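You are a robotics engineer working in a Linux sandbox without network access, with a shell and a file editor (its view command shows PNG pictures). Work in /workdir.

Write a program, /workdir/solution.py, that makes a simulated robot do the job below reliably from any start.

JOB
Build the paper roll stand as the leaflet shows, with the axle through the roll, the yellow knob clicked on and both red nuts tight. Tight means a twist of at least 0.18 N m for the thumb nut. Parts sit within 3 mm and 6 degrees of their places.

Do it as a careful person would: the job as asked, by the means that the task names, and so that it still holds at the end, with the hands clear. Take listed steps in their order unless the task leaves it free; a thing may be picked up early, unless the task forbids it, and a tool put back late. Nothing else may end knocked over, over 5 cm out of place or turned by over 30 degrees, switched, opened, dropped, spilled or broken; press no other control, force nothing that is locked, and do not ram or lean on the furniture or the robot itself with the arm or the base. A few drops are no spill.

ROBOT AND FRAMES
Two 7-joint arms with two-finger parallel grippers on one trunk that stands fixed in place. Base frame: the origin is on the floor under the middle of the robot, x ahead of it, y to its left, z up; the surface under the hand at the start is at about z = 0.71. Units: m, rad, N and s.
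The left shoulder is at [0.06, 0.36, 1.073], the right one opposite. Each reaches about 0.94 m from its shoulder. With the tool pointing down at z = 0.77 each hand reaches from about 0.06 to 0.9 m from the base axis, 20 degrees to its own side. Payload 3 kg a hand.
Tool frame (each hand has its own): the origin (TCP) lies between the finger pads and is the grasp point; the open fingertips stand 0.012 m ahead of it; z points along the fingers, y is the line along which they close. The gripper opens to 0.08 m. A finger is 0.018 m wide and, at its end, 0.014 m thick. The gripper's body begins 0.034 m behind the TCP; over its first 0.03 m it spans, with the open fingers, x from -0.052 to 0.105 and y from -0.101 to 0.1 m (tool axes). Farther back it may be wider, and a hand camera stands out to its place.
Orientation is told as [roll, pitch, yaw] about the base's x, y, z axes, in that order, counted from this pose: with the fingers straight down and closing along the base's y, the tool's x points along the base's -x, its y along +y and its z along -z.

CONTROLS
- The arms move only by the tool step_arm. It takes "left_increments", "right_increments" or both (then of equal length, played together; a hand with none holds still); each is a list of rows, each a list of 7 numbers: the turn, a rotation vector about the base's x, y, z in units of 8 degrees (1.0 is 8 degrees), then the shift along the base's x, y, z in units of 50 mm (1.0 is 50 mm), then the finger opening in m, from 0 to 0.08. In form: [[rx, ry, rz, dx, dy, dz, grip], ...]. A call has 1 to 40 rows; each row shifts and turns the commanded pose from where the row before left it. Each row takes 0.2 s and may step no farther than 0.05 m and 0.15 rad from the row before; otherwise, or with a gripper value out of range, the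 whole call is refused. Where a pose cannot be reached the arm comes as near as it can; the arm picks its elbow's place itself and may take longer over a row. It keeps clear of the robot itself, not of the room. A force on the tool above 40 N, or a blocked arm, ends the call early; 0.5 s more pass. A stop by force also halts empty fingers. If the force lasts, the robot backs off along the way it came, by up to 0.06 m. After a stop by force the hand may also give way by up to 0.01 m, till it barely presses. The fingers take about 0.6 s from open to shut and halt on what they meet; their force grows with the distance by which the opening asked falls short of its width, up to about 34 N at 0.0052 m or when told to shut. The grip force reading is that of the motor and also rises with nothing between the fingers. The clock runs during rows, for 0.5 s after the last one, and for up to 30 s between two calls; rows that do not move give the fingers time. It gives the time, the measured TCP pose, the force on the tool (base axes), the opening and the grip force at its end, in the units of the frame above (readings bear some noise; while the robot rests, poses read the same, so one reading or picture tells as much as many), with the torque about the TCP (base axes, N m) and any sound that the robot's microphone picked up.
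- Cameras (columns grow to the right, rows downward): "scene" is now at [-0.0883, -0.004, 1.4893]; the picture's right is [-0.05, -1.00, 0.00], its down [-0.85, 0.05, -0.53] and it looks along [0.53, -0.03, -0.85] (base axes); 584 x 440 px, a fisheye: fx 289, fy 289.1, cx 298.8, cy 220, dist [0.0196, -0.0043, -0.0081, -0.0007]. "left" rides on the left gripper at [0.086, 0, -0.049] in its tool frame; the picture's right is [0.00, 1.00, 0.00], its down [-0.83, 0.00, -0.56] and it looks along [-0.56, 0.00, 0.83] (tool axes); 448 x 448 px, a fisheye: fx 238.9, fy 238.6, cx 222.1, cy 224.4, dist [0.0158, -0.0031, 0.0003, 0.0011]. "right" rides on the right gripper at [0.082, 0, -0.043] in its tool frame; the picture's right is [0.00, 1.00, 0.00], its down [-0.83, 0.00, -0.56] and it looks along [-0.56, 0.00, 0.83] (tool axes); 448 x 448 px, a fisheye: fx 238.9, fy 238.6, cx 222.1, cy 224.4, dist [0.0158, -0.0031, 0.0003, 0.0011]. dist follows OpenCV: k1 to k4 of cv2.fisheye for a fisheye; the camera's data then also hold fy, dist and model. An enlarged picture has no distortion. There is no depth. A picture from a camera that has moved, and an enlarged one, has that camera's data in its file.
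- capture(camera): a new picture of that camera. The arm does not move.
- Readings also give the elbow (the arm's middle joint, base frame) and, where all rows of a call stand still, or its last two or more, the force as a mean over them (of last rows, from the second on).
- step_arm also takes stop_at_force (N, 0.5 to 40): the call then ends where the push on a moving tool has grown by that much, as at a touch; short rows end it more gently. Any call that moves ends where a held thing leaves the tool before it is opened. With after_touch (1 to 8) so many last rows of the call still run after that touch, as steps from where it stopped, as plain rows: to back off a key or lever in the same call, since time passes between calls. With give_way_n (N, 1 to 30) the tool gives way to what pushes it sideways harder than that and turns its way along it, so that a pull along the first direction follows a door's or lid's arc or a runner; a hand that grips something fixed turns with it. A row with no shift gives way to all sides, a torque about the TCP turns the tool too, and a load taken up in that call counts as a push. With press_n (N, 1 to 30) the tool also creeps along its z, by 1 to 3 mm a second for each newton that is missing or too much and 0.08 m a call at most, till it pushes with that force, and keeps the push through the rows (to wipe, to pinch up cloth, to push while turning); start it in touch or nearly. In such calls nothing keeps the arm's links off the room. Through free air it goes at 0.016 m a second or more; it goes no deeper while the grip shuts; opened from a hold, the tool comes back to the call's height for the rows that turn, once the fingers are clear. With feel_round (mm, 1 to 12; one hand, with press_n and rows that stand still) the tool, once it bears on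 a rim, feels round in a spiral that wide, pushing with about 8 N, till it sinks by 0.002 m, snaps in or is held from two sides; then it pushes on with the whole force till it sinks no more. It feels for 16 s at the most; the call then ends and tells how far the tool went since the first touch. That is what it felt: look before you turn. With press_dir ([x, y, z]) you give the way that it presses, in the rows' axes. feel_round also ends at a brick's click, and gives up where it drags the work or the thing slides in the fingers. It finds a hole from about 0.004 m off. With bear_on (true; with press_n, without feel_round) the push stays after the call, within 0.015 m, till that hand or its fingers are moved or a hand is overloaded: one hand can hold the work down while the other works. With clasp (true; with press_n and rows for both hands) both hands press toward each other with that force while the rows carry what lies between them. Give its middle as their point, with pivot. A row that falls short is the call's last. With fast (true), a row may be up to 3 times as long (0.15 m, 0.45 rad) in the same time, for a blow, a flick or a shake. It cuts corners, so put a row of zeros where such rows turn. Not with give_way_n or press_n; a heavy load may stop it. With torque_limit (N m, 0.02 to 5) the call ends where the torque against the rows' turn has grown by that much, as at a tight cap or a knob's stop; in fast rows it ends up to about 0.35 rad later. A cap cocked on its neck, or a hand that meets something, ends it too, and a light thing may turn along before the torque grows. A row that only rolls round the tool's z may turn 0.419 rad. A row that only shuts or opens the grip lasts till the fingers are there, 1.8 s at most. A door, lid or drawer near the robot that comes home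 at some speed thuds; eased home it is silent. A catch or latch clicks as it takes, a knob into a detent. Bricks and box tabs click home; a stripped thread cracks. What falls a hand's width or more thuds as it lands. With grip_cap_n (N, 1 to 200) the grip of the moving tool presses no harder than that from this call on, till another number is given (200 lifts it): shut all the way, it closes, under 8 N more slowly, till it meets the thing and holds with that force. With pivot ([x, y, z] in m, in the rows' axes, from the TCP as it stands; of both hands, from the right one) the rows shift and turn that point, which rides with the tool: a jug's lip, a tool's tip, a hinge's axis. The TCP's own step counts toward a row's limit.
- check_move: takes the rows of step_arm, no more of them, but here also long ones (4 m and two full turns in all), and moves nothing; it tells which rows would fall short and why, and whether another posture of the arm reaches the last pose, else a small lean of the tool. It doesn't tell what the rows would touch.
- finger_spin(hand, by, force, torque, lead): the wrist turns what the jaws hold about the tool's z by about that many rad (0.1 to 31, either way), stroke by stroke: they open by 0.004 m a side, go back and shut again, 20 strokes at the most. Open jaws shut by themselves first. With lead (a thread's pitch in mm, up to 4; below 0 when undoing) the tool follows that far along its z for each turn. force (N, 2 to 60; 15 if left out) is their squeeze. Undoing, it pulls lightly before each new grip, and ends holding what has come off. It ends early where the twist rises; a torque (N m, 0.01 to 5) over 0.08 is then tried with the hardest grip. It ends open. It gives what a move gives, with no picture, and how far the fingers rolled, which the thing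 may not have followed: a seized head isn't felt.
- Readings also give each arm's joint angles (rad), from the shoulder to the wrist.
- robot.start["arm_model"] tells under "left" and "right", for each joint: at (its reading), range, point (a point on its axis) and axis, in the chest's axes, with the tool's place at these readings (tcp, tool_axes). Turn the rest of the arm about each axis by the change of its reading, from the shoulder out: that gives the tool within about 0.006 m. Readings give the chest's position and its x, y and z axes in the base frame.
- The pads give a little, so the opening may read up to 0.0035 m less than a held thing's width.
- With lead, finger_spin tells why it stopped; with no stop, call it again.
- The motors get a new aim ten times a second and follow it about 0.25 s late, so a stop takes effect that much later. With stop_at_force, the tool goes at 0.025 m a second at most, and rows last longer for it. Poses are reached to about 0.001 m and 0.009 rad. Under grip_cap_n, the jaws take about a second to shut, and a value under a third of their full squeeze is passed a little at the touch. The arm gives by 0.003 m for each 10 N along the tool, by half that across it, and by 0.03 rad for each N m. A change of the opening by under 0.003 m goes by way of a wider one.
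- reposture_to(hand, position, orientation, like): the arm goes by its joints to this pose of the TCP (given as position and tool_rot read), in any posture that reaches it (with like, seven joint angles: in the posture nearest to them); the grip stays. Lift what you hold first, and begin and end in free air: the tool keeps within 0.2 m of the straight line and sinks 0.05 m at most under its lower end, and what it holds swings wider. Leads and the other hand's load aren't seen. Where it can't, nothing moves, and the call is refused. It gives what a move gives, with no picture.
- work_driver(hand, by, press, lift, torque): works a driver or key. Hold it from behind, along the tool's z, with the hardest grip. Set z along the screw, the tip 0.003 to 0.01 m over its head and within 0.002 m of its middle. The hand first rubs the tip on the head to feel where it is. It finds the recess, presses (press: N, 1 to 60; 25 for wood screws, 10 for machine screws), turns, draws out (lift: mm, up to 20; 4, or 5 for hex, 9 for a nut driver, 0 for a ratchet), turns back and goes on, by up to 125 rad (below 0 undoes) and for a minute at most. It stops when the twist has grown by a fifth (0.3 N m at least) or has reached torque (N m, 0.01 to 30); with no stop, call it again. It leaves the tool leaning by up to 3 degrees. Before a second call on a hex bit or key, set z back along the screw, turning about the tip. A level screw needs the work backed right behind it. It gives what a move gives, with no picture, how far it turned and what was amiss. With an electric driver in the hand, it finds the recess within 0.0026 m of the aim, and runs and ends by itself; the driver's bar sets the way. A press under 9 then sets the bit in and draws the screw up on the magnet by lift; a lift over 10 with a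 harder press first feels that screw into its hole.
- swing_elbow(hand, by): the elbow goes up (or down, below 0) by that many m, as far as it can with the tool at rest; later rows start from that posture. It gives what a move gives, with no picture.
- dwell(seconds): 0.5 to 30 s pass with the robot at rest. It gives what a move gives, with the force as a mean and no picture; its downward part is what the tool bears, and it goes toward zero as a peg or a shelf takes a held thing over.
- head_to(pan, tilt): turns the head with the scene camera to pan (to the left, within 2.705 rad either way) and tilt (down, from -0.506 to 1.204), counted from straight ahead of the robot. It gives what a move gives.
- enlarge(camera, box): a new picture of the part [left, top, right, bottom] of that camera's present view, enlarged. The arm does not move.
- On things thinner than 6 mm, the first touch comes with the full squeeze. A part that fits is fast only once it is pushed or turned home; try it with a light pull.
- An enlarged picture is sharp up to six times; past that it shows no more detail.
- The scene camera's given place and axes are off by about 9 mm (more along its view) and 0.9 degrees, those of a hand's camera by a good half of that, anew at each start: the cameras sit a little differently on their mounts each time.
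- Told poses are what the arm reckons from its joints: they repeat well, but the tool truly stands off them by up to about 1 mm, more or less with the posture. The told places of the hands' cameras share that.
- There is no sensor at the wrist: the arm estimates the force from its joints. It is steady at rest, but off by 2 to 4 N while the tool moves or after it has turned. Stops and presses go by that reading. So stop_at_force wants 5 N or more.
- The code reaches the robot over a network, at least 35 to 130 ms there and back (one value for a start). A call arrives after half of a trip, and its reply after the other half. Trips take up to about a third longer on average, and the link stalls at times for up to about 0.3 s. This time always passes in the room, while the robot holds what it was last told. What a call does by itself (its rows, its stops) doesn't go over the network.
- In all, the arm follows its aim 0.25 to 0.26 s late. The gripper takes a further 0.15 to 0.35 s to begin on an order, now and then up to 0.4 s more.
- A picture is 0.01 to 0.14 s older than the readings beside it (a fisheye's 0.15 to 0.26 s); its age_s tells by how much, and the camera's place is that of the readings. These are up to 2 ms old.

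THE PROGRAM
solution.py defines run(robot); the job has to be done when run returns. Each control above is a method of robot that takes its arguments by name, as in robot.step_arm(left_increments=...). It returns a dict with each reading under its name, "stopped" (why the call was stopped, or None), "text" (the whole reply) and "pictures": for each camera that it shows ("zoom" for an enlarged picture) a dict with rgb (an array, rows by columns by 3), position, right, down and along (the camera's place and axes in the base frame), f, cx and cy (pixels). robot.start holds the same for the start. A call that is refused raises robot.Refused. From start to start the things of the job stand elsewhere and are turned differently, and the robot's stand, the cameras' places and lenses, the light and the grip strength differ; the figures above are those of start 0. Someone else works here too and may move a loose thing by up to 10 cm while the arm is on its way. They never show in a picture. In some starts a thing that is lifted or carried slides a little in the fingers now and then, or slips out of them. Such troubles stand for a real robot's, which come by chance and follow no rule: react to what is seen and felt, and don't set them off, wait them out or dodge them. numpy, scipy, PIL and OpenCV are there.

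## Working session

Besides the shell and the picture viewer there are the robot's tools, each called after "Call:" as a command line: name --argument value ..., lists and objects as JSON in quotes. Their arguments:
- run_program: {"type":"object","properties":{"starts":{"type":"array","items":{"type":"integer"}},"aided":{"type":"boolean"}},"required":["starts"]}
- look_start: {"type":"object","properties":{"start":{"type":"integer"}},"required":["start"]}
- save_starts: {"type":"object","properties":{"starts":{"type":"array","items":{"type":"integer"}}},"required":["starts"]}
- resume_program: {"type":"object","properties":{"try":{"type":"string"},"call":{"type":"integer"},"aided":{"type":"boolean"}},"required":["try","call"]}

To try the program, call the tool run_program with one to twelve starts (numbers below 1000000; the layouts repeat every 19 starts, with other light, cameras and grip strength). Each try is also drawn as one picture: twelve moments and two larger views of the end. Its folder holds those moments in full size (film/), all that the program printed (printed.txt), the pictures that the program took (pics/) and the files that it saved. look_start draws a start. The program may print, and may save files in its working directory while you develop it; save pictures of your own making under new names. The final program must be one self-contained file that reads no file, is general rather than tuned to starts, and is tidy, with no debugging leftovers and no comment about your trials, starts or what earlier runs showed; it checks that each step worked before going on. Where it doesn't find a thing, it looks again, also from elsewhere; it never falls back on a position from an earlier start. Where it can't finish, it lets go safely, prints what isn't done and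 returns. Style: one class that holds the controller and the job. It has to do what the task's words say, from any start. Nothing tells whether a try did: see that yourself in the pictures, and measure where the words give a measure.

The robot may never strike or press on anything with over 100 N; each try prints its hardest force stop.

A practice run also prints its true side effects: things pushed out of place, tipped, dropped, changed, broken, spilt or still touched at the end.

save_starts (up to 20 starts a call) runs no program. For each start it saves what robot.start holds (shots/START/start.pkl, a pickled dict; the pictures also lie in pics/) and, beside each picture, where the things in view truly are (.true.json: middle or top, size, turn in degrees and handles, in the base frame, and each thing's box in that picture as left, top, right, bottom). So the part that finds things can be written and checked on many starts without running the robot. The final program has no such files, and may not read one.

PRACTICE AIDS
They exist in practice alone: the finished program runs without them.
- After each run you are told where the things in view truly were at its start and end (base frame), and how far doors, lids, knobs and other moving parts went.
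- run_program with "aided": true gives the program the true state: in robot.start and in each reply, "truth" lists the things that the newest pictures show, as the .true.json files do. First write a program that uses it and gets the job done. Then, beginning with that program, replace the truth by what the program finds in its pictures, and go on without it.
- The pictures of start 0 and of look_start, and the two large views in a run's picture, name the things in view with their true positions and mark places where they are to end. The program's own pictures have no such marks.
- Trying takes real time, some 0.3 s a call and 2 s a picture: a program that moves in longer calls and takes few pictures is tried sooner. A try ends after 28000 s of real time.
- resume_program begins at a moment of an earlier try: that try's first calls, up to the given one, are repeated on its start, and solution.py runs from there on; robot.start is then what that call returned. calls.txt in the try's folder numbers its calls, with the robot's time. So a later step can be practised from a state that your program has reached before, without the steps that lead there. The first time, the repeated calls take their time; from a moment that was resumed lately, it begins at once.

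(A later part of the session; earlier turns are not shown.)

```bash
cd /workdir && cat src/20_body.py
```

```text
class StandBuilder:
    """The controller and the job."""

    def __init__(self, robot):
        self.robot = robot
        self.reading = robot.start
        self.lens = {hand: robot.start["pictures"][hand] for hand in HANDS}
        self.aim = {hand: self.tool(hand) for hand in HANDS}
        self.mount = {hand: inv(self.tool(hand)) @ self.told_camera(self.lens[hand]) for hand in HANDS}
        self.correction = {hand: np.eye(4) for hand in HANDS}
        self.grip = {hand: OPEN for hand in HANDS}
        self.held = {hand: None for hand in HANDS}
        self.in_hand = {}  # each held part's pose in the tool frame
        self.entry = {}  # the tool pose from which it is being put in
        self.where = {}
        self.home = {}  # where each part lay at first
        self.mounted = {}  # part: what it sits on, and its pose on that
        self.doubted = set()  # parts that have to be looked for
        self.mistaken = []  # places where something else was taken for a part
        self.evidence = []

    # ------------------------------------------------------------ moving

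    def tool(self, hand):
        angles = np.degrees(self.reading[hand + "_tool_rot"])
        return at(*self.reading[hand + "_position"]) @ turn("xyz", angles) @ down()

    def opening(self, hand):
        return self.reading[hand + "_opening"]

    def lost(self, hand):
        return self.held[hand] is not None and self.opening(hand) < 0.015

    def note(self, reply):
        self.reading = reply
        for hand, name in self.held.items():
            if name:
                self.where[name] = self.tool(hand) @ self.in_hand[hand]
                self.where.update({rider: self.where[name] @ seat for rider, seat in self.riders(name).items()})
        return reply

    def riders(self, name):
        return {rider: seat for rider, (carrier, seat) in self.mounted.items() if carrier == name}

    def carried(self):
        return [part for name in self.held.values() if name for part in (name, *self.riders(name))]

    @staticmethod
    def heading(hand, pose):
        """Splits a tool pose into a turn about the vertical, unwound as the wrist allows, and a lean."""
        _, _, z, w = Rotation.from_matrix((pose @ down())[:3, :3]).as_quat()
        bearing = np.degrees(np.arctan2(pose[1, 3] - 0.36 * SIDE[hand], pose[0, 3] - 0.06))
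        middle = bearing - 45 * SIDE[hand]
        yaw = middle + wrap(np.degrees(2 * np.arctan2(z, w)) - middle)
        return yaw, rotvec(pose @ down() @ turn("z", -yaw)), abs(yaw - middle)

    def legs(self, hand, start, goal, step, count=None):
        """Poses on a straight way from start to goal, at most step apart."""
        (yaw0, lean0, _), (yaw1, lean1, _) = self.heading(hand, start), self.heading(hand, goal)
        if abs(wrap(yaw1 - yaw0)) < 25:
            yaw1 = yaw0 + wrap(yaw1 - yaw0)
        angle = np.radians(abs(yaw1 - yaw0)) + np.linalg.norm(lean1 - lean0)
        count = count or int(max(apart(start, goal)[0], angle * 0.3) / step) + 1
        return [nudge(np.r_[start[:3, 3] + t * (goal[:3, 3] - start[:3, 3]), lean0 + t * (lean1 - lean0)])
                @ down(yaw0 + t * (yaw1 - yaw0)) for t in np.arange(1, count + 1) / count]

    def route(self, hand, goals, step):
        poses = [self.aim[hand]]
        for goal in goals:
            poses += self.legs(hand, poses[-1], goal, step)
        return poses[1:]

    def rows(self, hand, poses):
        """The rows that lead through these poses; a number among them sets the finger opening."""
        rows, before = [], self.aim[hand]
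        for pose in poses:
            if np.isscalar(pose):
                self.grip[hand], pose = pose, before
            rows.append([*(np.degrees(rotvec(pose @ inv(before))) / 8).tolist(),
                         *((pose[:3, 3] - before[:3, 3]) / 0.05).tolist(), float(self.grip[hand])])
            before = pose
        return rows

    def play(self, routes, **options):
        """Runs the hands along their poses together; tells whether nothing stopped them."""
        length = max(map(len, routes.values()))
        for first in range(0, length, 40):
            part = {hand: (poses + poses[-1:] * length)[first:min(first + 40, length)]
                    for hand, poses in routes.items()}
            rows = {hand + "_increments": self.rows(hand, poses) for hand, poses in part.items()}
            stopped = self.note(self.robot.step_arm(**rows, **options))["stopped"]
            for hand, poses in part.items():
                self.aim[hand] = self.tool(hand) if stopped else poses[-1]
            if "left the tool" in (stopped or "") or any(map(self.lost, HANDS)):
                raise RuntimeError("a part slipped out of the fingers")
            if stopped:
                return False
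        return True

    def move(self, hand, *goals, speed=0.2, settle=2):
        """A move through free air; it has to arrive."""
        poses = self.route(hand, goals, speed * 0.2)
        arrived = self.play({hand: poses + poses[-1:] * settle})
        off, angle = apart(self.tool(hand), goals[-1])
        if arrived and settle and 1 < max(off / 0.001, angle) < 15:
            self.aim[hand] = self.tool(hand)
            arrived = self.play({hand: self.route(hand, goals[-1:], 0.02) + [goals[-1]] * 2})
            off, angle = apart(self.tool(hand), goals[-1])
        if not arrived or off > 0.004 or angle > 2.5:
            self.aim[hand] = self.tool(hand)
            raise RuntimeError(f"the {hand} hand did not arrive ({self.reading['stopped'] or 'it fell short'})")

    def reaches(self, hand, *goals):
        """Whether the hand can follow a way through these poses."""
        step = 0.04
        while len(poses := self.route(hand, goals, step)) > 40:
            step *= 1.3
        return "fall short" not in self.robot.check_move(**{hand + "_increments": self.rows(hand, poses)})["text"]

    def set_grip(self, hand, opening):
        self.play({hand: [opening, self.aim[hand], self.aim[hand]]}, grip_cap_n=200)

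    def hull(self, hand, pose):
        """Points on a hand and on what it holds, with the tool at that pose."""
        points = outline(hand_solids(self.opening(hand)), step=0.008)[0]
        if name := self.held[hand]:
            load = [carry(seat, points_of(part)) for part, seat in {name: at(), **self.riders(name)}.items()]
            points = np.vstack([points, carry(self.in_hand[hand], np.vstack(load))])
        return carry(pose, points)

    def clearance(self, hand, pose, ignore=()):
        """How near a hand and what it holds would come to the parts that lie around."""
        points, solids = self.hull(hand, pose), hand_solids(self.opening(hand))
        other = OTHER[hand]
        gaps = [points[:, 2].min() - TABLE + 0.01,
                distance(hand_solids(self.opening(other)), carry(inv(self.tool(other)), points)).min() - 0.01]
        for name, place in self.where.items():
            if name not in (*ignore, *self.carried()) and apart(place, pose)[0] < 0.5:
                gaps += [distance(shape_of(name).solids, carry(inv(place), points)).min(),
                         distance(solids, carry(inv(pose), self.corners(name))).min()]
        return min(gaps)

    def way_over(self, hand, goal):
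        """Up, across above everything on the table, and down to the goal."""
        start = self.aim[hand]
        if apart(start, goal)[0] < 0.02 and apart(start, goal)[1] < 10:
            return [goal]
        top = max([self.corners(name)[:, 2].max() for name in self.where if name not in self.carried()]
                  + [TABLE + 0.06])
        hang = max(pose[2, 3] - self.hull(hand, pose)[:, 2].min() for pose in self.legs(hand, start, goal, 0, 4))
        return [raised(pose, max(top + hang + 0.025, pose[2, 3])) for pose in (start, goal)] + [goal]

    def twist(self, hand):
        """How far an arm has wound up about its shoulder, in rad."""
        return abs(self.reading[hand + "_joint angles"][2])

    def go(self, hand, goal):
        self.entry.pop(hand, None)
        self.move(hand, *self.way_over(hand, goal))
        if self.twist(hand) > 1.7:
            self.park(hand)
            self.move(hand, *self.way_over(hand, goal))

    def park(self, hand):
        """Takes a hand up and to its side, and unwinds the arm there."""
        self.entry.pop(hand, None)
        place = at(0.42, 0.36 * SIDE[hand], TABLE + 0.35) @ down(0, 15)
        if apart(self.aim[hand], place)[0] > 0.005:
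            way = self.way_over(hand, place)
            way = way if self.reaches(hand, *way) else [at(z=0.06) @ way[0]]
            if not self.play({hand: self.route(hand, way, 0.04) + way[-1:] * 2}):
                raise RuntimeError(f"the {hand} hand met something")
        if apart(self.tool(hand), place)[0] > 0.005 or self.twist(hand) > 0.6:
            self.note(self.robot.reposture_to(hand=hand, position=place[:3, 3].tolist(),
                                              orientation=rotvec(place @ down()).tolist(), like=POSTURE))
            self.aim[hand] = self.tool(hand)

    def choose(self, hand, poses, ignore=(), room=0.004):
        if (index := self.best_of(hand, poses, ignore, room)) is None:
            raise RuntimeError(f"the {hand} hand has no way to get there")
        return index

    def best_of(self, hand, poses, ignore=(), room=0.004):
        """The index of the first pose that the hand can take up clear of things, else of the clearest one."""
        poses = {i: pose for i, pose in enumerate(poses) if self.heading(hand, pose)[2] < WRIST}
        gaps = {i: min(self.clearance(hand, pose, ignore), room) for i, pose in poses.items()}
        return next((i for i in sorted(gaps, key=lambda i: -gaps[i])[:24]
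                     if gaps[i] > -0.002 and self.reaches(hand, *self.way_over(hand, poses[i]))), None)

    def creep(self, hand, goal, speed=0.02, force=9):
        """A slow move that ends at a touch; tells whether it got there untouched."""
        return self.play({hand: self.route(hand, [goal], speed * 0.2) + [goal]}, stop_at_force=force)

    def press(self, hand, force, seconds=2.0, way=(), **options):
        """Pushes along the fingers, on a way and then at rest, and eases off where the tool has got to."""
        way = [self.aim[hand], *way]
        self.play({hand: way + way[-1:] * int(seconds * 5)}, press_n=force, **options)
        self.aim[hand] = self.tool(hand) @ at(z=self.push(hand) * GIVE)

    def push(self, hand):
        """The force with which the tool presses along its fingers."""
        return -np.dot(self.reading[hand + "_contact_force"], self.tool(hand)[:3, 2])

    # ------------------------------------------------------------ seeing

    @staticmethod
    def told_camera(picture):
        pose = at(*picture["position"])
        pose[:3, :3] = Rotation.from_matrix(np.c_[picture["right"], picture["down"], picture["along"]]).as_matrix()
        return pose

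    def camera(self, view):
        return view.told @ self.correction[view.hand]

    def facing(self, hand, point, reach, yaw, tilt):
        """The tool pose whose camera looks at point from reach away, tilt off the vertical."""
        pose = down(yaw, 34 - tilt)
        camera = pose @ self.mount[hand] @ self.correction[hand]
        return at(*(point - reach * camera[:3, 2] - camera[:3, 3])) @ pose

    def look(self, hand, points=None, margin=0.012):
        """A picture by a hand's camera, enlarged around the points if they are close enough together."""
        picture = None
        if points is not None:
            lens, camera = self.lens[hand], self.tool(hand) @ self.mount[hand] @ self.correction[hand]
            pixels = np.clip(project(lens, camera, points), 0, 447)
            pad = margin * lens["f"] / np.linalg.norm(points - camera[:3, 3], axis=1).min()
            half = max(np.ptp(pixels, axis=0).max() / 2 + pad, 38)
            if half < 150:
                middle = np.clip((pixels.min(0) + pixels.max(0)) / 2, half, 447 - half)
                frame = [int(v) for v in (*(middle - half), *(middle + half))]
                picture = self.robot.enlarge(camera=hand, box=frame)["pictures"]["zoom"]
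        if picture is None:
            picture = self.robot.capture(camera=hand)["pictures"][hand]
        rgb = np.asarray(picture["rgb"])
        return SimpleNamespace(
            hand=hand, lens=picture, told=self.told_camera(picture), rgb=rgb,
            contrast=contrast_image(rgb), hands=[(hand_solids(self.opening(h)), self.tool(h), h) for h in HANDS])

    def corners(self, name):
        return carry(self.where[name], points_of(name))

    @staticmethod
    def unhidden(view, camera, points, name, poses):
        """Which points of a part are hidden neither by a hand nor by another part."""
        clear = np.ones(len(points), bool)
        eye = camera[:3, 3]
        screens = [(solids[1:] if hand == view.hand else solids, pose, 0.0012)
                   for solids, pose, hand in view.hands]
        screens += [(shape_of(other).solids, pose, 0.0004) for other, pose in poses.items()
                    if other != name and "tray" not in other]
        reach = np.linalg.norm(points - eye, axis=1)
        for solids, pose, margin in screens:
            grown = [SimpleNamespace(**{**vars(s), "half": s.half + (-margin if s.hole else margin)}) for s in solids]
            if not any(s.hole for s in solids):
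                solids = grown
            clear &= cast(solids, carry(inv(pose), eye), carry(inv(pose), points)) > reach - margin
        return clear

    def edge_evidence(self, view, camera, name, poses, frame, search):
        """For each edge point of a part: the picture's edges across it, and how it shifts with frame and camera."""
        form, pose = shape_of(name), poses[name]
        eye = carry(inv(pose), camera[:3, 3])
        framed = in_picture(view.lens, camera, carry(pose, points_of(name)))
        if framed.sum() < 4:
            return None
        spacing = 5 * np.median(np.linalg.norm(points_of(name)[framed] - eye, axis=1)) / view.lens["f"]
        local, along = outline(form.solids, eye, min(spacing, 0.005))
        inside = in_picture(view.lens, camera, carry(pose, local))
        local, along, across, silhouette = visible_edges(form.solids, eye, local[inside], along[inside])
        keep = self.unhidden(view, camera, carry(pose, local), name, poses)
        if keep.sum() < 4:
            return None
        local, along, across, silhouette = local[keep], along[keep], across[keep], silhouette[keep]
        points = carry(pose, local)
        pixels = project(view.lens, camera, points)
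        slope = np.stack([project(view.lens, camera, points + 1e-5 * axis) - pixels for axis in np.eye(3)], 2) / 1e-5
        tangent = np.einsum("nij,nj->ni", slope, along @ pose[:3, :3].T)
        length, tangent = np.minimum(np.linalg.norm(tangent, axis=1) / 4, 1), unit(tangent)
        normal = tangent[:, ::-1] * [1, -1]
        pull = np.einsum("ni,nij->nj", normal, slope)
        outward = np.sign(np.einsum("nj,nj->n", pull, across @ pose[:3, :3].T))[:, None]
        normal, pull = normal * outward, pull * outward
        scale = np.linalg.norm(pull, axis=1)

        reach = int(np.clip(search * np.median(scale), 5, 70)) + 3
        offsets = np.arange(-reach, reach + 0.25, 0.5)
        lines = pixels[:, None] + offsets[:, None] * normal[:, None]
        profile = sum(sample(view.contrast, lines + k * tangent[:, None]) for k in (-1.5, 0, 1.5)) / 3
        step = np.linalg.norm(gaussian_filter1d(profile, 1.4, axis=1, order=1), axis=2) * 2
        before, after = np.roll(step, 1, 1), np.roll(step, -1, 1)
        peak = (step > before) & (step >= after) & (np.abs(offsets) < reach - 2)
        peak &= ((lines > 1) & (lines < 446)).all(2)
        places = offsets + 0.25 * (after - before) / np.maximum(2 * step - before - after, 1e-9)
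        strength = peak * step ** 2 / (step ** 2 + 0.025 ** 2)
        strength *= step / np.maximum(maximum_filter(step, (1, 9)), 1e-9)
        like = likeness(sample(view.rgb, lines), form.colour)
        inner, outer = np.roll(like, 4, 1), np.roll(like, -4, 1)
        beyond = 1 - 0.6 * outer * (form.colour not in ("white", "black"))
        strength *= np.where(silhouette[:, None], (0.15 + 0.85 * inner) * beyond, 0.6 * np.maximum(inner, outer))

        by_part, by_camera = pull @ frame[:3, :3], pull @ camera[:3, :3]
        return SimpleNamespace(
            view=view, name=name, seen=keep.mean() * framed.mean(), pixels=pixels, scale=scale, silhouette=silhouette,
            length=length, offsets=offsets, places=np.where(peak, places, 0), strength=strength,
            filled=like[silhouette, 2 * reach - 5], facing=(pull @ pose[:3, :2] / scale[:, None]) ** 2,
            part=np.c_[by_part, np.cross(carry(inv(frame), points), by_part)],
            camera=-np.c_[by_camera, np.cross(carry(inv(camera), points), by_camera)])

    @staticmethod
    def best_guess(evidence, spread, blur):
        """The most promising of many poses drawn around the expected one."""
        draws = np.random.default_rng(0).normal(size=(2500, 6)) * np.linspace(0, 1.3, 2500)[:, None] ** 0.5
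        score = -0.0012 * (draws ** 2).sum(1) * (1 + sum(e.length.sum() for e in evidence))
        for e in evidence:
            width = max(blur * np.median(e.scale), 1.0) * 2
            table = gaussian_filter1d(e.strength, width, axis=1, mode="constant") * width * 2.5
            index = np.rint(((draws * spread) @ e.part.T - e.offsets[0]) * 2).astype(int)
            score += np.minimum(table, 1)[np.arange(len(table)), np.clip(index, 0, len(e.offsets) - 1)] @ e.length
        return draws[score.argmax()] * spread

    def fit(self, views, spreads, search=0.008, calibrate=False):
        """Adjusts the poses of parts, within their spreads, until their edges lie on those of the pictures.

        The first view sets the frame, the others may be off a little; calibrate adjusts the cameras' mounts too.
        A held part is adjusted about its tool's axes. Returns for each part the share of its edges borne out."""
        poses = dict(self.where)
        spreads = dict(spreads)
        names = list(spreads)
        frames = {**poses, **{name: self.tool(hand) for hand, name in self.held.items()}}
        for view in views:
            spreads[id(view)] = doubt(1, 1, 1, 0.2, 0.2, 0.2) * (0.4 if calibrate else 0.01 if view is views[0] else 1)
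            if calibrate:
                spreads[view.hand] = doubt(5, 5, 15, 0.8, 0.8, 0.8)
        slot = {key: slice(6 * i, 6 * i + 6) for i, key in enumerate(spreads)}
        prior = np.concatenate(list(spreads.values()))
        total = np.zeros(len(prior))
        for stage, blurs in enumerate((np.geomspace(search / 2.5, search / 6, 6),
                                       np.geomspace(search / 5, 0.0005, 7), np.geomspace(0.0006, 0.0002, 5))):
            evidence = []
            self.follow(poses, names)
            for view in views:
                camera = self.camera(view) @ nudge(total[slot[id(view)]] + (calibrate and total[slot[view.hand]]))
                evidence += filter(None, (self.edge_evidence(view, camera, name, poses, frames[name] @ nudge(
                    total[slot[name]]), search / (1, 2, 5)[stage]) for name in names))
            self.evidence = evidence
            if not evidence:
                return dict.fromkeys(names, 0.0)
            change = np.zeros(len(prior))
            if stage == 0 and not calibrate:
                blurs = blurs[3:]
                for name in names:
                    change[slot[name]] = self.best_guess([e for e in evidence if e.name == name],
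                                                         spreads[name], search / 6)
            for blur in blurs:
                matrix, vector = np.diag(prior ** -2.0), -total * prior ** -2.0
                for e in evidence:
                    slopes = np.zeros((len(e.scale), len(prior)))
                    slopes[:, slot[e.name]], slopes[:, slot[id(e.view)]] = e.part, e.camera
                    if calibrate:
                        slopes[:, slot[e.view.hand]] = e.camera
                    width = np.maximum(blur * e.scale, 0.9)
                    votes = e.strength * np.exp(-0.5 * ((e.places - (slopes @ change)[:, None]) / width[:, None]) ** 2)
                    e.trust = votes.sum(1) / (votes.sum(1) + 0.08)
                    target = (votes * e.places).sum(1) / (votes.sum(1) + 1e-12)
                    weight = e.trust * e.length / (0.6 * width) ** 2 * min(1.0, 80 / e.length.sum())
                    matrix += slopes.T @ (slopes * weight[:, None])
                    vector += slopes.T @ (weight * target)
                change = np.linalg.solve(matrix, vector)
            total += change
            for name in names:
                poses[name] = frames[name] @ nudge(total[slot[name]]) @ inv(frames[name]) @ self.where[name]
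        self.where.update(self.follow(poses, names))
        for hand in {view.hand for view in views if calibrate}:
            self.correction[hand] = self.correction[hand] @ nudge(total[slot[hand]])
        for hand, name in self.held.items():
            if name in names:
                self.in_hand[hand] = inv(self.tool(hand)) @ self.where[name]
        return {name: self.agreement([e for e in evidence if e.name == name]) for name in names}

    def follow(self, poses, loose=()):
        """Puts each part that sits in or on another where that one is."""
        for name, (carrier, seat) in self.mounted.items():
            if name not in (*loose, *self.held.values()) and carrier in poses:
                poses[name] = poses[carrier] @ seat
        return poses

    @staticmethod
    def agreement(evidence):
        """The share of edges that are borne out; it counts less if those that face one way are not."""
        def share(weigh, benefit=0.0):
            weights = [e.length * weigh(e) for e in evidence]
            borne = sum(e.trust @ w for e, w in zip(evidence, weights))
            return (borne + benefit) / (sum(w.sum() for w in weights) + benefit + 0.5)

        weakest = min(share(lambda e: e.facing[:, axis], 2.0) for axis in (0, 1))
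        return min((share(lambda e: 1) + share(lambda e: e.silhouette)) / 2, weakest + 0.15)

    def candidates(self, view, name, height):
        """Likely poses of a part that lies at that height, from a top view made of the picture."""
        form, cell, middle, reach = shape_of(name), 0.003, view.told[:2, 3] + [0.1, 0], 0.45
        above = np.array([0.0003, 0.0002, 3.0])
        points, along, across, silhouette = visible_edges(form.solids, above, *outline(form.solids, above, cell))
        length = np.linalg.norm(along[:, :2], axis=1)
        edge, rim = length / length.sum(), length * silhouette / (length * silhouette).sum()
        top, centre = np.median(points[:, 2]), centre_of(name) * [1, 1, 0]
        points = points - centre
        extent = np.linalg.norm(points[:, :2], axis=1).max() + 0.012
        ticks = np.arange(-(reach + extent), reach + extent, cell)
        x, y = np.meshgrid(middle[0] + ticks, middle[1] + ticks)
        ground = np.stack([x, y, np.full_like(x, height + top)], 2)
        camera = self.camera(view)
        pixels = project(view.lens, camera, ground.reshape(-1, 3)).reshape(*x.shape, 2)
        seen = ((pixels > 2) & (pixels < 445)).all(2).astype(np.float32)
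        soft = max(0.35 * cell * view.lens["f"] / (camera[2, 3] - TABLE), 0.3)
        contrast = sample(cv2.GaussianBlur(view.contrast, (0, 0), soft), pixels)
        gx, gy = (cv2.Sobel(contrast, cv2.CV_32F, *order, scale=0.125) for order in ((1, 0), (0, 1)))
        power = (gx ** 2 + gy ** 2).sum(2) + 0.03 ** 2
        layers = [cv2.GaussianBlur(layer * seen, (0, 0), 0.8) for layer in (
            (gx ** 2 - gy ** 2).sum(2) / power, 2 * (gx * gy).sum(2) / power,
            likeness(sample(view.rgb, pixels), form.colour))]

        half = int(extent / cell)
        best, best_yaw = np.full(x.shape, -9.0, np.float32), np.zeros(x.shape)
        for yaw in np.arange(0, form.period or 1, 2 if extent > 0.11 else 5):
            spot, normal = carry(turn("z", yaw), points)[:, :2], carry(turn("z", yaw), across)[:, :2]
            kernels = np.zeros((3, 2 * half + 1, 2 * half + 1), np.float32)
            marks = [(0, 0, (normal[:, 0] ** 2 - normal[:, 1] ** 2) * edge),
                     (1, 0, 2 * normal[:, 0] * normal[:, 1] * edge), (2, -0.004, rim), (2, 0.006, -0.6 * rim)]
            for layer, shift, weights in marks:
                column, row = (np.rint((spot + shift * normal) / cell).astype(int) + half).T
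                np.add.at(kernels[layer], (row, column), weights)
            score = sum(cv2.filter2D(layer, -1, kernel, borderType=cv2.BORDER_CONSTANT)
                        for layer, kernel in zip(layers, kernels))
            best_yaw[score > best] = yaw
            best = np.maximum(best, score)
        best[np.hypot(x - middle[0], y - middle[1]) > reach] = -9
        peaks = np.argwhere((best == maximum_filter(best, 7)) & (best > 0.35))
        peaks = [p for p in map(tuple, peaks) if not self.occupied(name, camera[:3, 3], ground[p])]
        return [at(x[p], y[p], height) @ turn("z", best_yaw[p] + flip) @ at(*-centre)
                for p in sorted(peaks, key=lambda p: -best[p])[:3] for flip in (0, 180)[:1 + (form.period == 360)]]
```

```bash
cd /workdir && cat src/30_find.py
```

```text
    # ------------------------------------------------------------ finding

    def floor(self, pose):
        """The height of the board, tray or table under a place."""
        for support, height in (("board", 0.02), ("small tray", 0.004), ("large tray", 0.004)):
            if support in self.where:
                offset = carry(inv(self.where[support]), pose[:3, 3])
                if (np.abs(offset[:2]) < shape_of(support).solids[0].half[:2] - 0.005).all():
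                    return TABLE + height
        return TABLE

    def occupied(self, name, eye, point):
        """Whether what shows at a point is known to be something other than this part."""
        column = point + np.outer(np.linspace(-0.08, 0.08, 17), [0, 0, 1])
        alike = [other for other in self.where if other != name and other not in self.carried()
                 and (shape_of(other) is shape_of(name) or (name, other) == ("roll", "ledge"))]
        return (any(distance(shape_of(other).solids[:3], carry(inv(self.where[other]), column)).min() < 0.006
                    for other in alike)
                or any(np.linalg.norm(np.cross(unit(point - eye), place - eye)) < 0.02 for place in self.mistaken))

    def spot(self, view, name):
        """Looks for a loose part in a picture; tells whether it is there."""
        known, eye, flat = self.where, self.camera(view)[:3, 3], name == "board" or "tray" in name
        lowest, moved = points_of(name)[:, 2].min(), name in self.home and not flat
        heights = np.array([0.0] if name in SMALL else [0.0, 0.03, 0.08]) - lowest if moved else [shape_of(name).rest]
        resting, askew = doubt(6, 6, 0.6, 0.2, 0.2, 2), doubt(6, 6, 5, 4, 4, 3)
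        guesses, found = [], []
        for height in heights:
            for rank, pose in enumerate(self.candidates(view, name, TABLE + height)):
                lift = 0 if flat else max(self.floor(pose) - lowest - pose[2, 3], 0)
                pose = at(*(eye - pose[:3, 3]) * lift / (eye[2] - pose[2, 3])) @ pose
                handicap = (0.04 if "tray" in name else 0.01) * rank
                if not self.riders(name) or name != "board" or apart(pose, known[name])[1] < 90:
                    guesses.append((pose, resting, handicap))
                if moved:
                    guesses += [(way, askew, handicap) for way in ways_to_lie(name, pose)]
                elif not flat and name not in SMALL:
                    guesses.append((pose, askew, handicap + 0.06))
        for pose, spread, handicap in guesses:
            self.where = {**known, name: pose}
            share = self.fit([view], {name: spread}, 0.010)[name] + 0.12 * ("tray" in name)
            if share > SEEN and self.evidence[0].seen > (0.3 if name in self.home else 0.5):
                found.append((share * (0.6 + 0.4 * self.evidence[0].filled.mean()) - handicap, self.where))
        share, where = max(found, key=lambda item: item[0], default=(0, None))
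        self.where = where if share > SEEN else known
        return share > SEEN

    def search(self, first, *names):
        """Looks over the table, from one place after another, until these parts are found in their order."""
        missing = list(names)
        posts = [(0.42, 0.36, 0), (0.58, 0.33, 0), (0.48, 0.08, -20), (0.4, 0.5, -60), (0.62, 0.1, -90)]
        if names[0] in self.where:
            x, y = self.where[names[0]][:2, 3]
            posts.insert(0, (np.clip(x, 0.4, 0.62), np.clip(y * SIDE[first], -0.05, 0.45), 0))
        for (x, y, yaw), hand in product(posts, (first, OTHER[first])):
            if not self.held[hand]:
                self.go(hand, at(x, y * SIDE[hand], TABLE + 0.35) @ down(yaw * SIDE[hand], 15))
            view = self.look(hand)
            while missing and self.spot(view, missing[0]):
                missing.pop(0)
            if not self.held[hand] and (missing or hand != first):
                self.park(hand)
            if not missing:
                return
        self.mistaken.clear()
        raise RuntimeError(f"the {missing[0]} is not to be seen")

    def examine(self, hand, name, guesses):
        """Makes out from two near views which of these guesses fits a part; tells whether any does."""
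        points = np.vstack([carry(pose, points_of(name)[::4]) for pose in guesses])
        low, high = points.min(0), points.max(0)
        views, found = [], []
        for yaws, tilt in (((0, 30, -30, 60, -60), 22), ((-75, 75, -50, 50, -100, 100), 48)):
            self.watch(hand, (low + high) / 2, [yaw * SIDE[hand] for yaw in yaws], 0.16 + 0.4 * max(high - low), tilt)
            views.append(self.look(hand, points, 0.025))
        for self.where[name] in guesses:
            self.fit(views, {name: doubt(8, 8, 8, 7, 7, 7)}, 0.016)
            found.append((self.fit(views, {name: LOOSE}, 0.005)[name], self.where[name]))
        share, self.where[name] = max(found, key=lambda item: item[0])
        if name in ("axle", "roll"):
            direction = self.where[name][:3, 0]
            self.where[name] = level(self.where[name]) @ turn("y", -np.degrees(np.arcsin(direction[2])))
        if share > SEEN:
            self.doubted.discard(name)
        return share > SEEN

    def find_again(self, name):
        """Finds a part that has been moved or dropped. The axle may be in the roll."""
        hand = "right" if name in SMALL or name in FORKS else "left"
        if self.held[hand]:
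            self.put_down(hand)
        self.park(OTHER[hand])
        if name in self.riders("roll"):
            depth = -self.mounted.pop(name)[1][0, 3]
            guesses = [self.where["roll"] @ turn("z", flip) @ at(-x, 0, -0.0035)
                       for flip in (0, 180) for x in depth + np.arange(-0.075, 0.08, 0.015) if x > 0.1]
            if self.examine(hand, name, guesses):
                self.note_axle()
                return
        before = self.where[name]
        self.search(hand, name)
        if name == "board":
            self.watch(hand, self.where[name][:3, 3], [0, -30, 30], 0.32, 25)
            self.measure({hand: self.corners(name)}, {name: BOARD})
        elif not self.examine(hand, name, ways_to_lie(name, self.where[name])):
            self.mistaken.append(carry(self.where[name], centre_of(name)))
            self.where[name] = before
            raise RuntimeError(f"what looked like the {name} is something else")

    def note_axle(self):
        """Counts the axle as riding in the roll, which then points the way the axle does."""
        if self.where["roll"][:3, 0] @ self.where["axle"][:3, 0] < 0:
            self.where["roll"] = self.where["roll"] @ turn("z", 180)
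        self.mounted["axle"] = "roll", at(carry(inv(self.where["roll"]), self.where["axle"][:3, 3])[0], 0, -0.0035)

    def calibrate(self):
        """Finds how the cameras truly sit on the hands, from three views of the board by each."""
        views = []
        for hand in HANDS:
            self.correction[hand] = np.eye(4)
            for reach, yaw, tilt in ((0.34, 0, 16), (0.27, -85, 38), (0.27, 35, 34)):
                poses = [self.facing(hand, self.where["board"][:3, 3], reach, yaw * share * SIDE[hand], tilt + more)
                         for share in (1, 0.7) for more in (0, 10, 20)]
                self.go(hand, poses[self.choose(hand, poses)])
                views.append(self.look(hand, self.corners("board"), 0.025))
            self.park(hand)
        self.where["board"] = raised(level(self.where["board"]), TABLE + 0.02)
        self.fit(views, {"board": doubt(8, 8, 0.03, 0.05, 0.05, 3)}, 0.02, calibrate=True)
        if min(self.agreement([e for e in self.evidence if e.view is view]) for view in views) < SEEN - 0.12:
            raise RuntimeError("the board does not show alike in all pictures")

    def measure(self, cameras, spreads, search=0.006):
        """Measures parts anew. cameras: for each hand that looks, its points of interest.

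        Each part has to be about where it is expected, but a held one may have slid in the fingers.
        Parts other than the first may be out of sight."""
        if "board" in spreads:
            self.where["board"] = raised(level(self.where["board"]), TABLE + 0.02)
        views = [self.look(hand, points) for hand, points in cameras.items()]
        before, results = (self.where, self.in_hand), []
        wide = {}
        while len(results) < 1 + bool(wide):
            self.where, self.in_hand = map(dict, before)
            if wide:
                self.fit(views, wide, search * 3)
            shares = self.fit(views, spreads, search)
            shares = {name: share for i, (name, share) in enumerate(shares.items())
                      if i == 0 or sum(e.length.sum() for e in self.evidence if e.name == name) > 15}
            results.append((np.mean(list(shares.values())) - 0.03 * bool(wide), shares, self.where, self.in_hand))
            wide = {name: SLID if name in self.held.values() else spreads[name] * 3 for name, share in shares.items()
                    if name in self.held.values() or share < SEEN + 0.1} or wide
        _, shares, self.where, self.in_hand = max(results, key=lambda result: result[0])
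        if missed := [name for name, share in shares.items() if share < SEEN - 0.07]:
            self.where, self.in_hand = before
            self.doubted.update(missed)
            raise RuntimeError(f"the {missed[0]} is not where it was")
        self.doubted -= set(shares)

    def watch(self, hand, point, yaws, reach=0.28, tilt=50):
        """Brings a free hand's camera to look at a point, with the first of these headings that it can take."""
        poses = [self.facing(hand, point, reach + more, yaw, tilt - steeper)
                 for more, steeper in ((0, 0), (0, 12), (0.06, 6), (0.06, 22)) for yaw in yaws]
        self.go(hand, poses[self.choose(hand, poses, room=0.03)])

    def around(self, name, x=0.0, y=0.0, z=0.0, size=0.03):
        """Points that span a ball around a place on a part."""
        return carry(self.where[name], np.vstack([np.eye(3), -np.eye(3)]) * size + [x, y, z])

    def on_board(self, name):
        return inv(self.where["board"]) @ self.where[name]

    def confirm(self, name, seat, marks):
        """Counts a part as mounted if it was measured with its marks where that seat on the board has them."""
        if np.linalg.norm(carry(self.on_board(name), marks) - carry(seat, marks), axis=1).max() > 0.0045:
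            raise RuntimeError(f"the {name} does not sit in its place")
        self.mounted[name] = "board", seat

    # ------------------------------------------------------------ handling

    def close_on(self, hand, name):
        self.set_grip(hand, 0.0)
        if not -0.006 < self.opening(hand) - width_of(name) < 0.003:
            self.set_grip(hand, width_of(name) + 0.018)
            self.doubted.add(name)
            raise RuntimeError(f"the fingers did not close on the {name} as they should")
        if name in SMALL:
            x, y, _ = self.tool(hand)[:3, 1] @ self.where[name][:3, :3]
            self.where[name] = self.where[name] @ turn("z", np.degrees(np.arctan2(-x, y)))
        self.held[hand], self.in_hand[hand] = name, inv(self.tool(hand)) @ self.where[name]

    def let_go(self, hand, back=0.05, extra=0.016):
        """Opens the fingers a little and draws them back."""
        self.held[hand] = None
        self.entry.pop(hand, None)
        self.set_grip(hand, min(self.opening(hand) + extra, OPEN))
        if back:
            self.move(hand, self.aim[hand] @ at(z=-back))

    def take(self, hand, name, grasps, spread=LYING):
        """Grips a part at the first of these grasps, given in its frame, that is free; tells whether one is."""
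        def goal(grasp):
            pose = self.where[name] @ grasp
            return at(z=max(self.floor(pose) + 0.0015 - self.hull(hand, pose)[:, 2].min(), 0)) @ pose

        self.set_grip(hand, width_of(name) + 0.018)
        if (index := self.best_of(hand, map(goal, grasps), [name, *self.riders(name)])) is None:
            return False
        grasp = grasps[index]
        self.go(hand, goal(grasp) @ at(z=-0.07))
        self.measure({hand: self.corners(name)}, {name: spread})
        self.move(hand, goal(grasp) @ at(z=-0.028), speed=0.1)
        self.measure({hand: self.corners(name)}, {name: spread / 2})
        self.move(hand, goal(grasp) @ at(z=-0.024), settle=0)
        if not self.creep(hand, goal(grasp)):
            self.doubted.add(name)
            raise RuntimeError(f"the {hand} hand met something on its way to the {name}")
        self.close_on(hand, name)
        return True

    def grasp(self, hand, name, grasp, spread):
        """Grips a part that cannot be laid elsewhere."""
        if not self.take(hand, name, [grasp], spread):
            raise RuntimeError(f"the {hand} hand cannot get at the {name}")

    def fetch(self, hand, name, grasp):
        """Picks up a loose part at this grasp. One that has tumbled or lies awkwardly is first laid right."""
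        for _ in range(5):
            if self.held[hand] == name:
                return
            pose = self.where[name]
            grasps = [turn("x", 180 * (name in FORKS and pose[2, 2] < 0)) @ grasp]
            if name in SMALL:
                grasps = sorted((turn("z", yaw) @ grasp for yaw in YAWS),
                                key=lambda turned: abs(self.heading(hand, pose @ turned)[0]))
            upright = pose[2, 2] > 0.8 or name in FORKS
            if not (upright and self.take(hand, name, grasps, UPRIGHT if name in SMALL else LYING)):
                self.lay_right(hand, name)
        raise RuntimeError(f"the {name} does not come to lie right")

    def lay_right(self, hand, name):
        """Takes a part any way it can be taken and lays it down where it is easy to get at."""
        if not self.take(hand, name, grasps_of(name, self.where[name]), LOOSE / 2):
            self.doubted.add(name)
            raise RuntimeError(f"the {hand} hand cannot get at the {name}")
        self.put_down(hand)
        self.examine(hand, name, ways_to_lie(name, self.where[name]))
        self.find_doubted()

    def bring(self, hand, target):
        """The tool pose that puts the held part at target."""
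        return target @ inv(self.where[self.held[hand]]) @ self.aim[hand]

    def line_up(self, hand, target, spreads, cameras, marks, precision=0.0005):
        """Measures the held part against its seat and moves it until its marks are where target() has them."""
        name = self.held[hand]
        for attempt in range(6):
            if attempt < 3:
                self.measure(cameras, {part: spread / (1 + 2 * attempt) for part, spread in spreads.items()})
            miss = carry(target(), marks) - carry(self.where[name], marks)
            if np.linalg.norm(miss, axis=1).max() < precision * (1 + attempt / 2):
                self.entry.setdefault(hand, self.aim[hand])
                return
            shift_only = len(marks) == 1 and apart(self.where[name], target())[1] < 0.6
            goal = at(*miss[0]) @ self.where[name] if shift_only else target()
            self.move(hand, self.bring(hand, goal), speed=0.05, settle=3)
        raise RuntimeError(f"the {name} cannot be lined up")

    def put_down(self, hand):
        """Lays a long part back where it lay at first, and any other at the most open place on the small tray."""
        name = self.held[hand]
        if name in SMALL or name in FORKS:
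            others = np.vstack([self.corners(other) for other in self.where if other != name and "tray" not in other])
            places = [carry(self.where["small tray"], [x, y, 0.004])
                      for x, y in product((-0.05, -0.025, 0, 0.025, 0.05), repeat=2)]
            place = max(places, key=lambda place: np.linalg.norm(others - place, axis=1).min())
            middle = carry(self.in_hand[hand], centre_of(name))
            poses = [at(*place) @ down(yaw, setting_lean(name, self.in_hand[hand])[0]) @ at(*-middle) for yaw in YAWS]
            poses = [at(z=place[2] - self.hull(hand, pose)[:, 2].min()) @ pose for pose in poses]
            if name in FORKS:
                poses.sort(key=lambda pose: abs(wrap(yaw_of(pose @ self.in_hand[hand]) - yaw_of(self.home[name]))))
        else:
            lying = self.home[name] @ (at(z=0.016) @ turn("x", 180) if self.in_hand[hand][2, 2] > 0 else at())
            poses = [at(x) @ lying @ inv(self.in_hand[hand]) for x in (0, -0.012, 0.012, -0.025, 0.025)]
        pose = poses[self.choose(hand, [at(z=0.005) @ pose for pose in poses], ["small tray", "large tray"])]
        self.go(hand, at(z=0.02) @ pose)
        self.creep(hand, pose, 0.008, 6)
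        self.doubted |= {name, *self.riders(name)}
        self.let_go(hand)

    def find_doubted(self):
        self.doubted = {"board" if name in self.riders("board") else name for name in self.doubted}
        while self.doubted:
            self.find_again(min(self.doubted, key=lambda name: (name != "board", name == "axle", name)))

    def recover(self):
        """Gets the hands clear after something has gone wrong, and looks for the parts that may have moved."""
        self.note(self.robot.dwell(seconds=2))
        self.aim = {hand: self.tool(hand) for hand in HANDS}
        for hand in filter(self.lost, HANDS):
            self.doubted |= {self.held[hand], *self.riders(self.held[hand])}
            self.held[hand] = None
        for hand, name in self.held.items():
            if name and (name in self.mounted or name == self.held[OTHER[hand]]):
                self.let_go(hand)
            elif name and hand in self.entry:
                self.creep(hand, self.entry.pop(hand), 0.03, 15)
            elif not name and self.aim[hand][2, 3] < TABLE + 0.25:
                self.let_go(hand, 0.05, 0.016 * (self.grip[hand] == 0))
        for hand in sorted(HANDS, key=lambda hand: self.held[hand] is not None):
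            if self.held[hand] in self.doubted:
                self.put_down(hand)
            if not self.held[hand]:
                self.set_grip(hand, OPEN)
            if not self.held[hand] or self.twist(hand) > 1.2:
                self.park(hand)
        if self.home:
            self.find_doubted()
```

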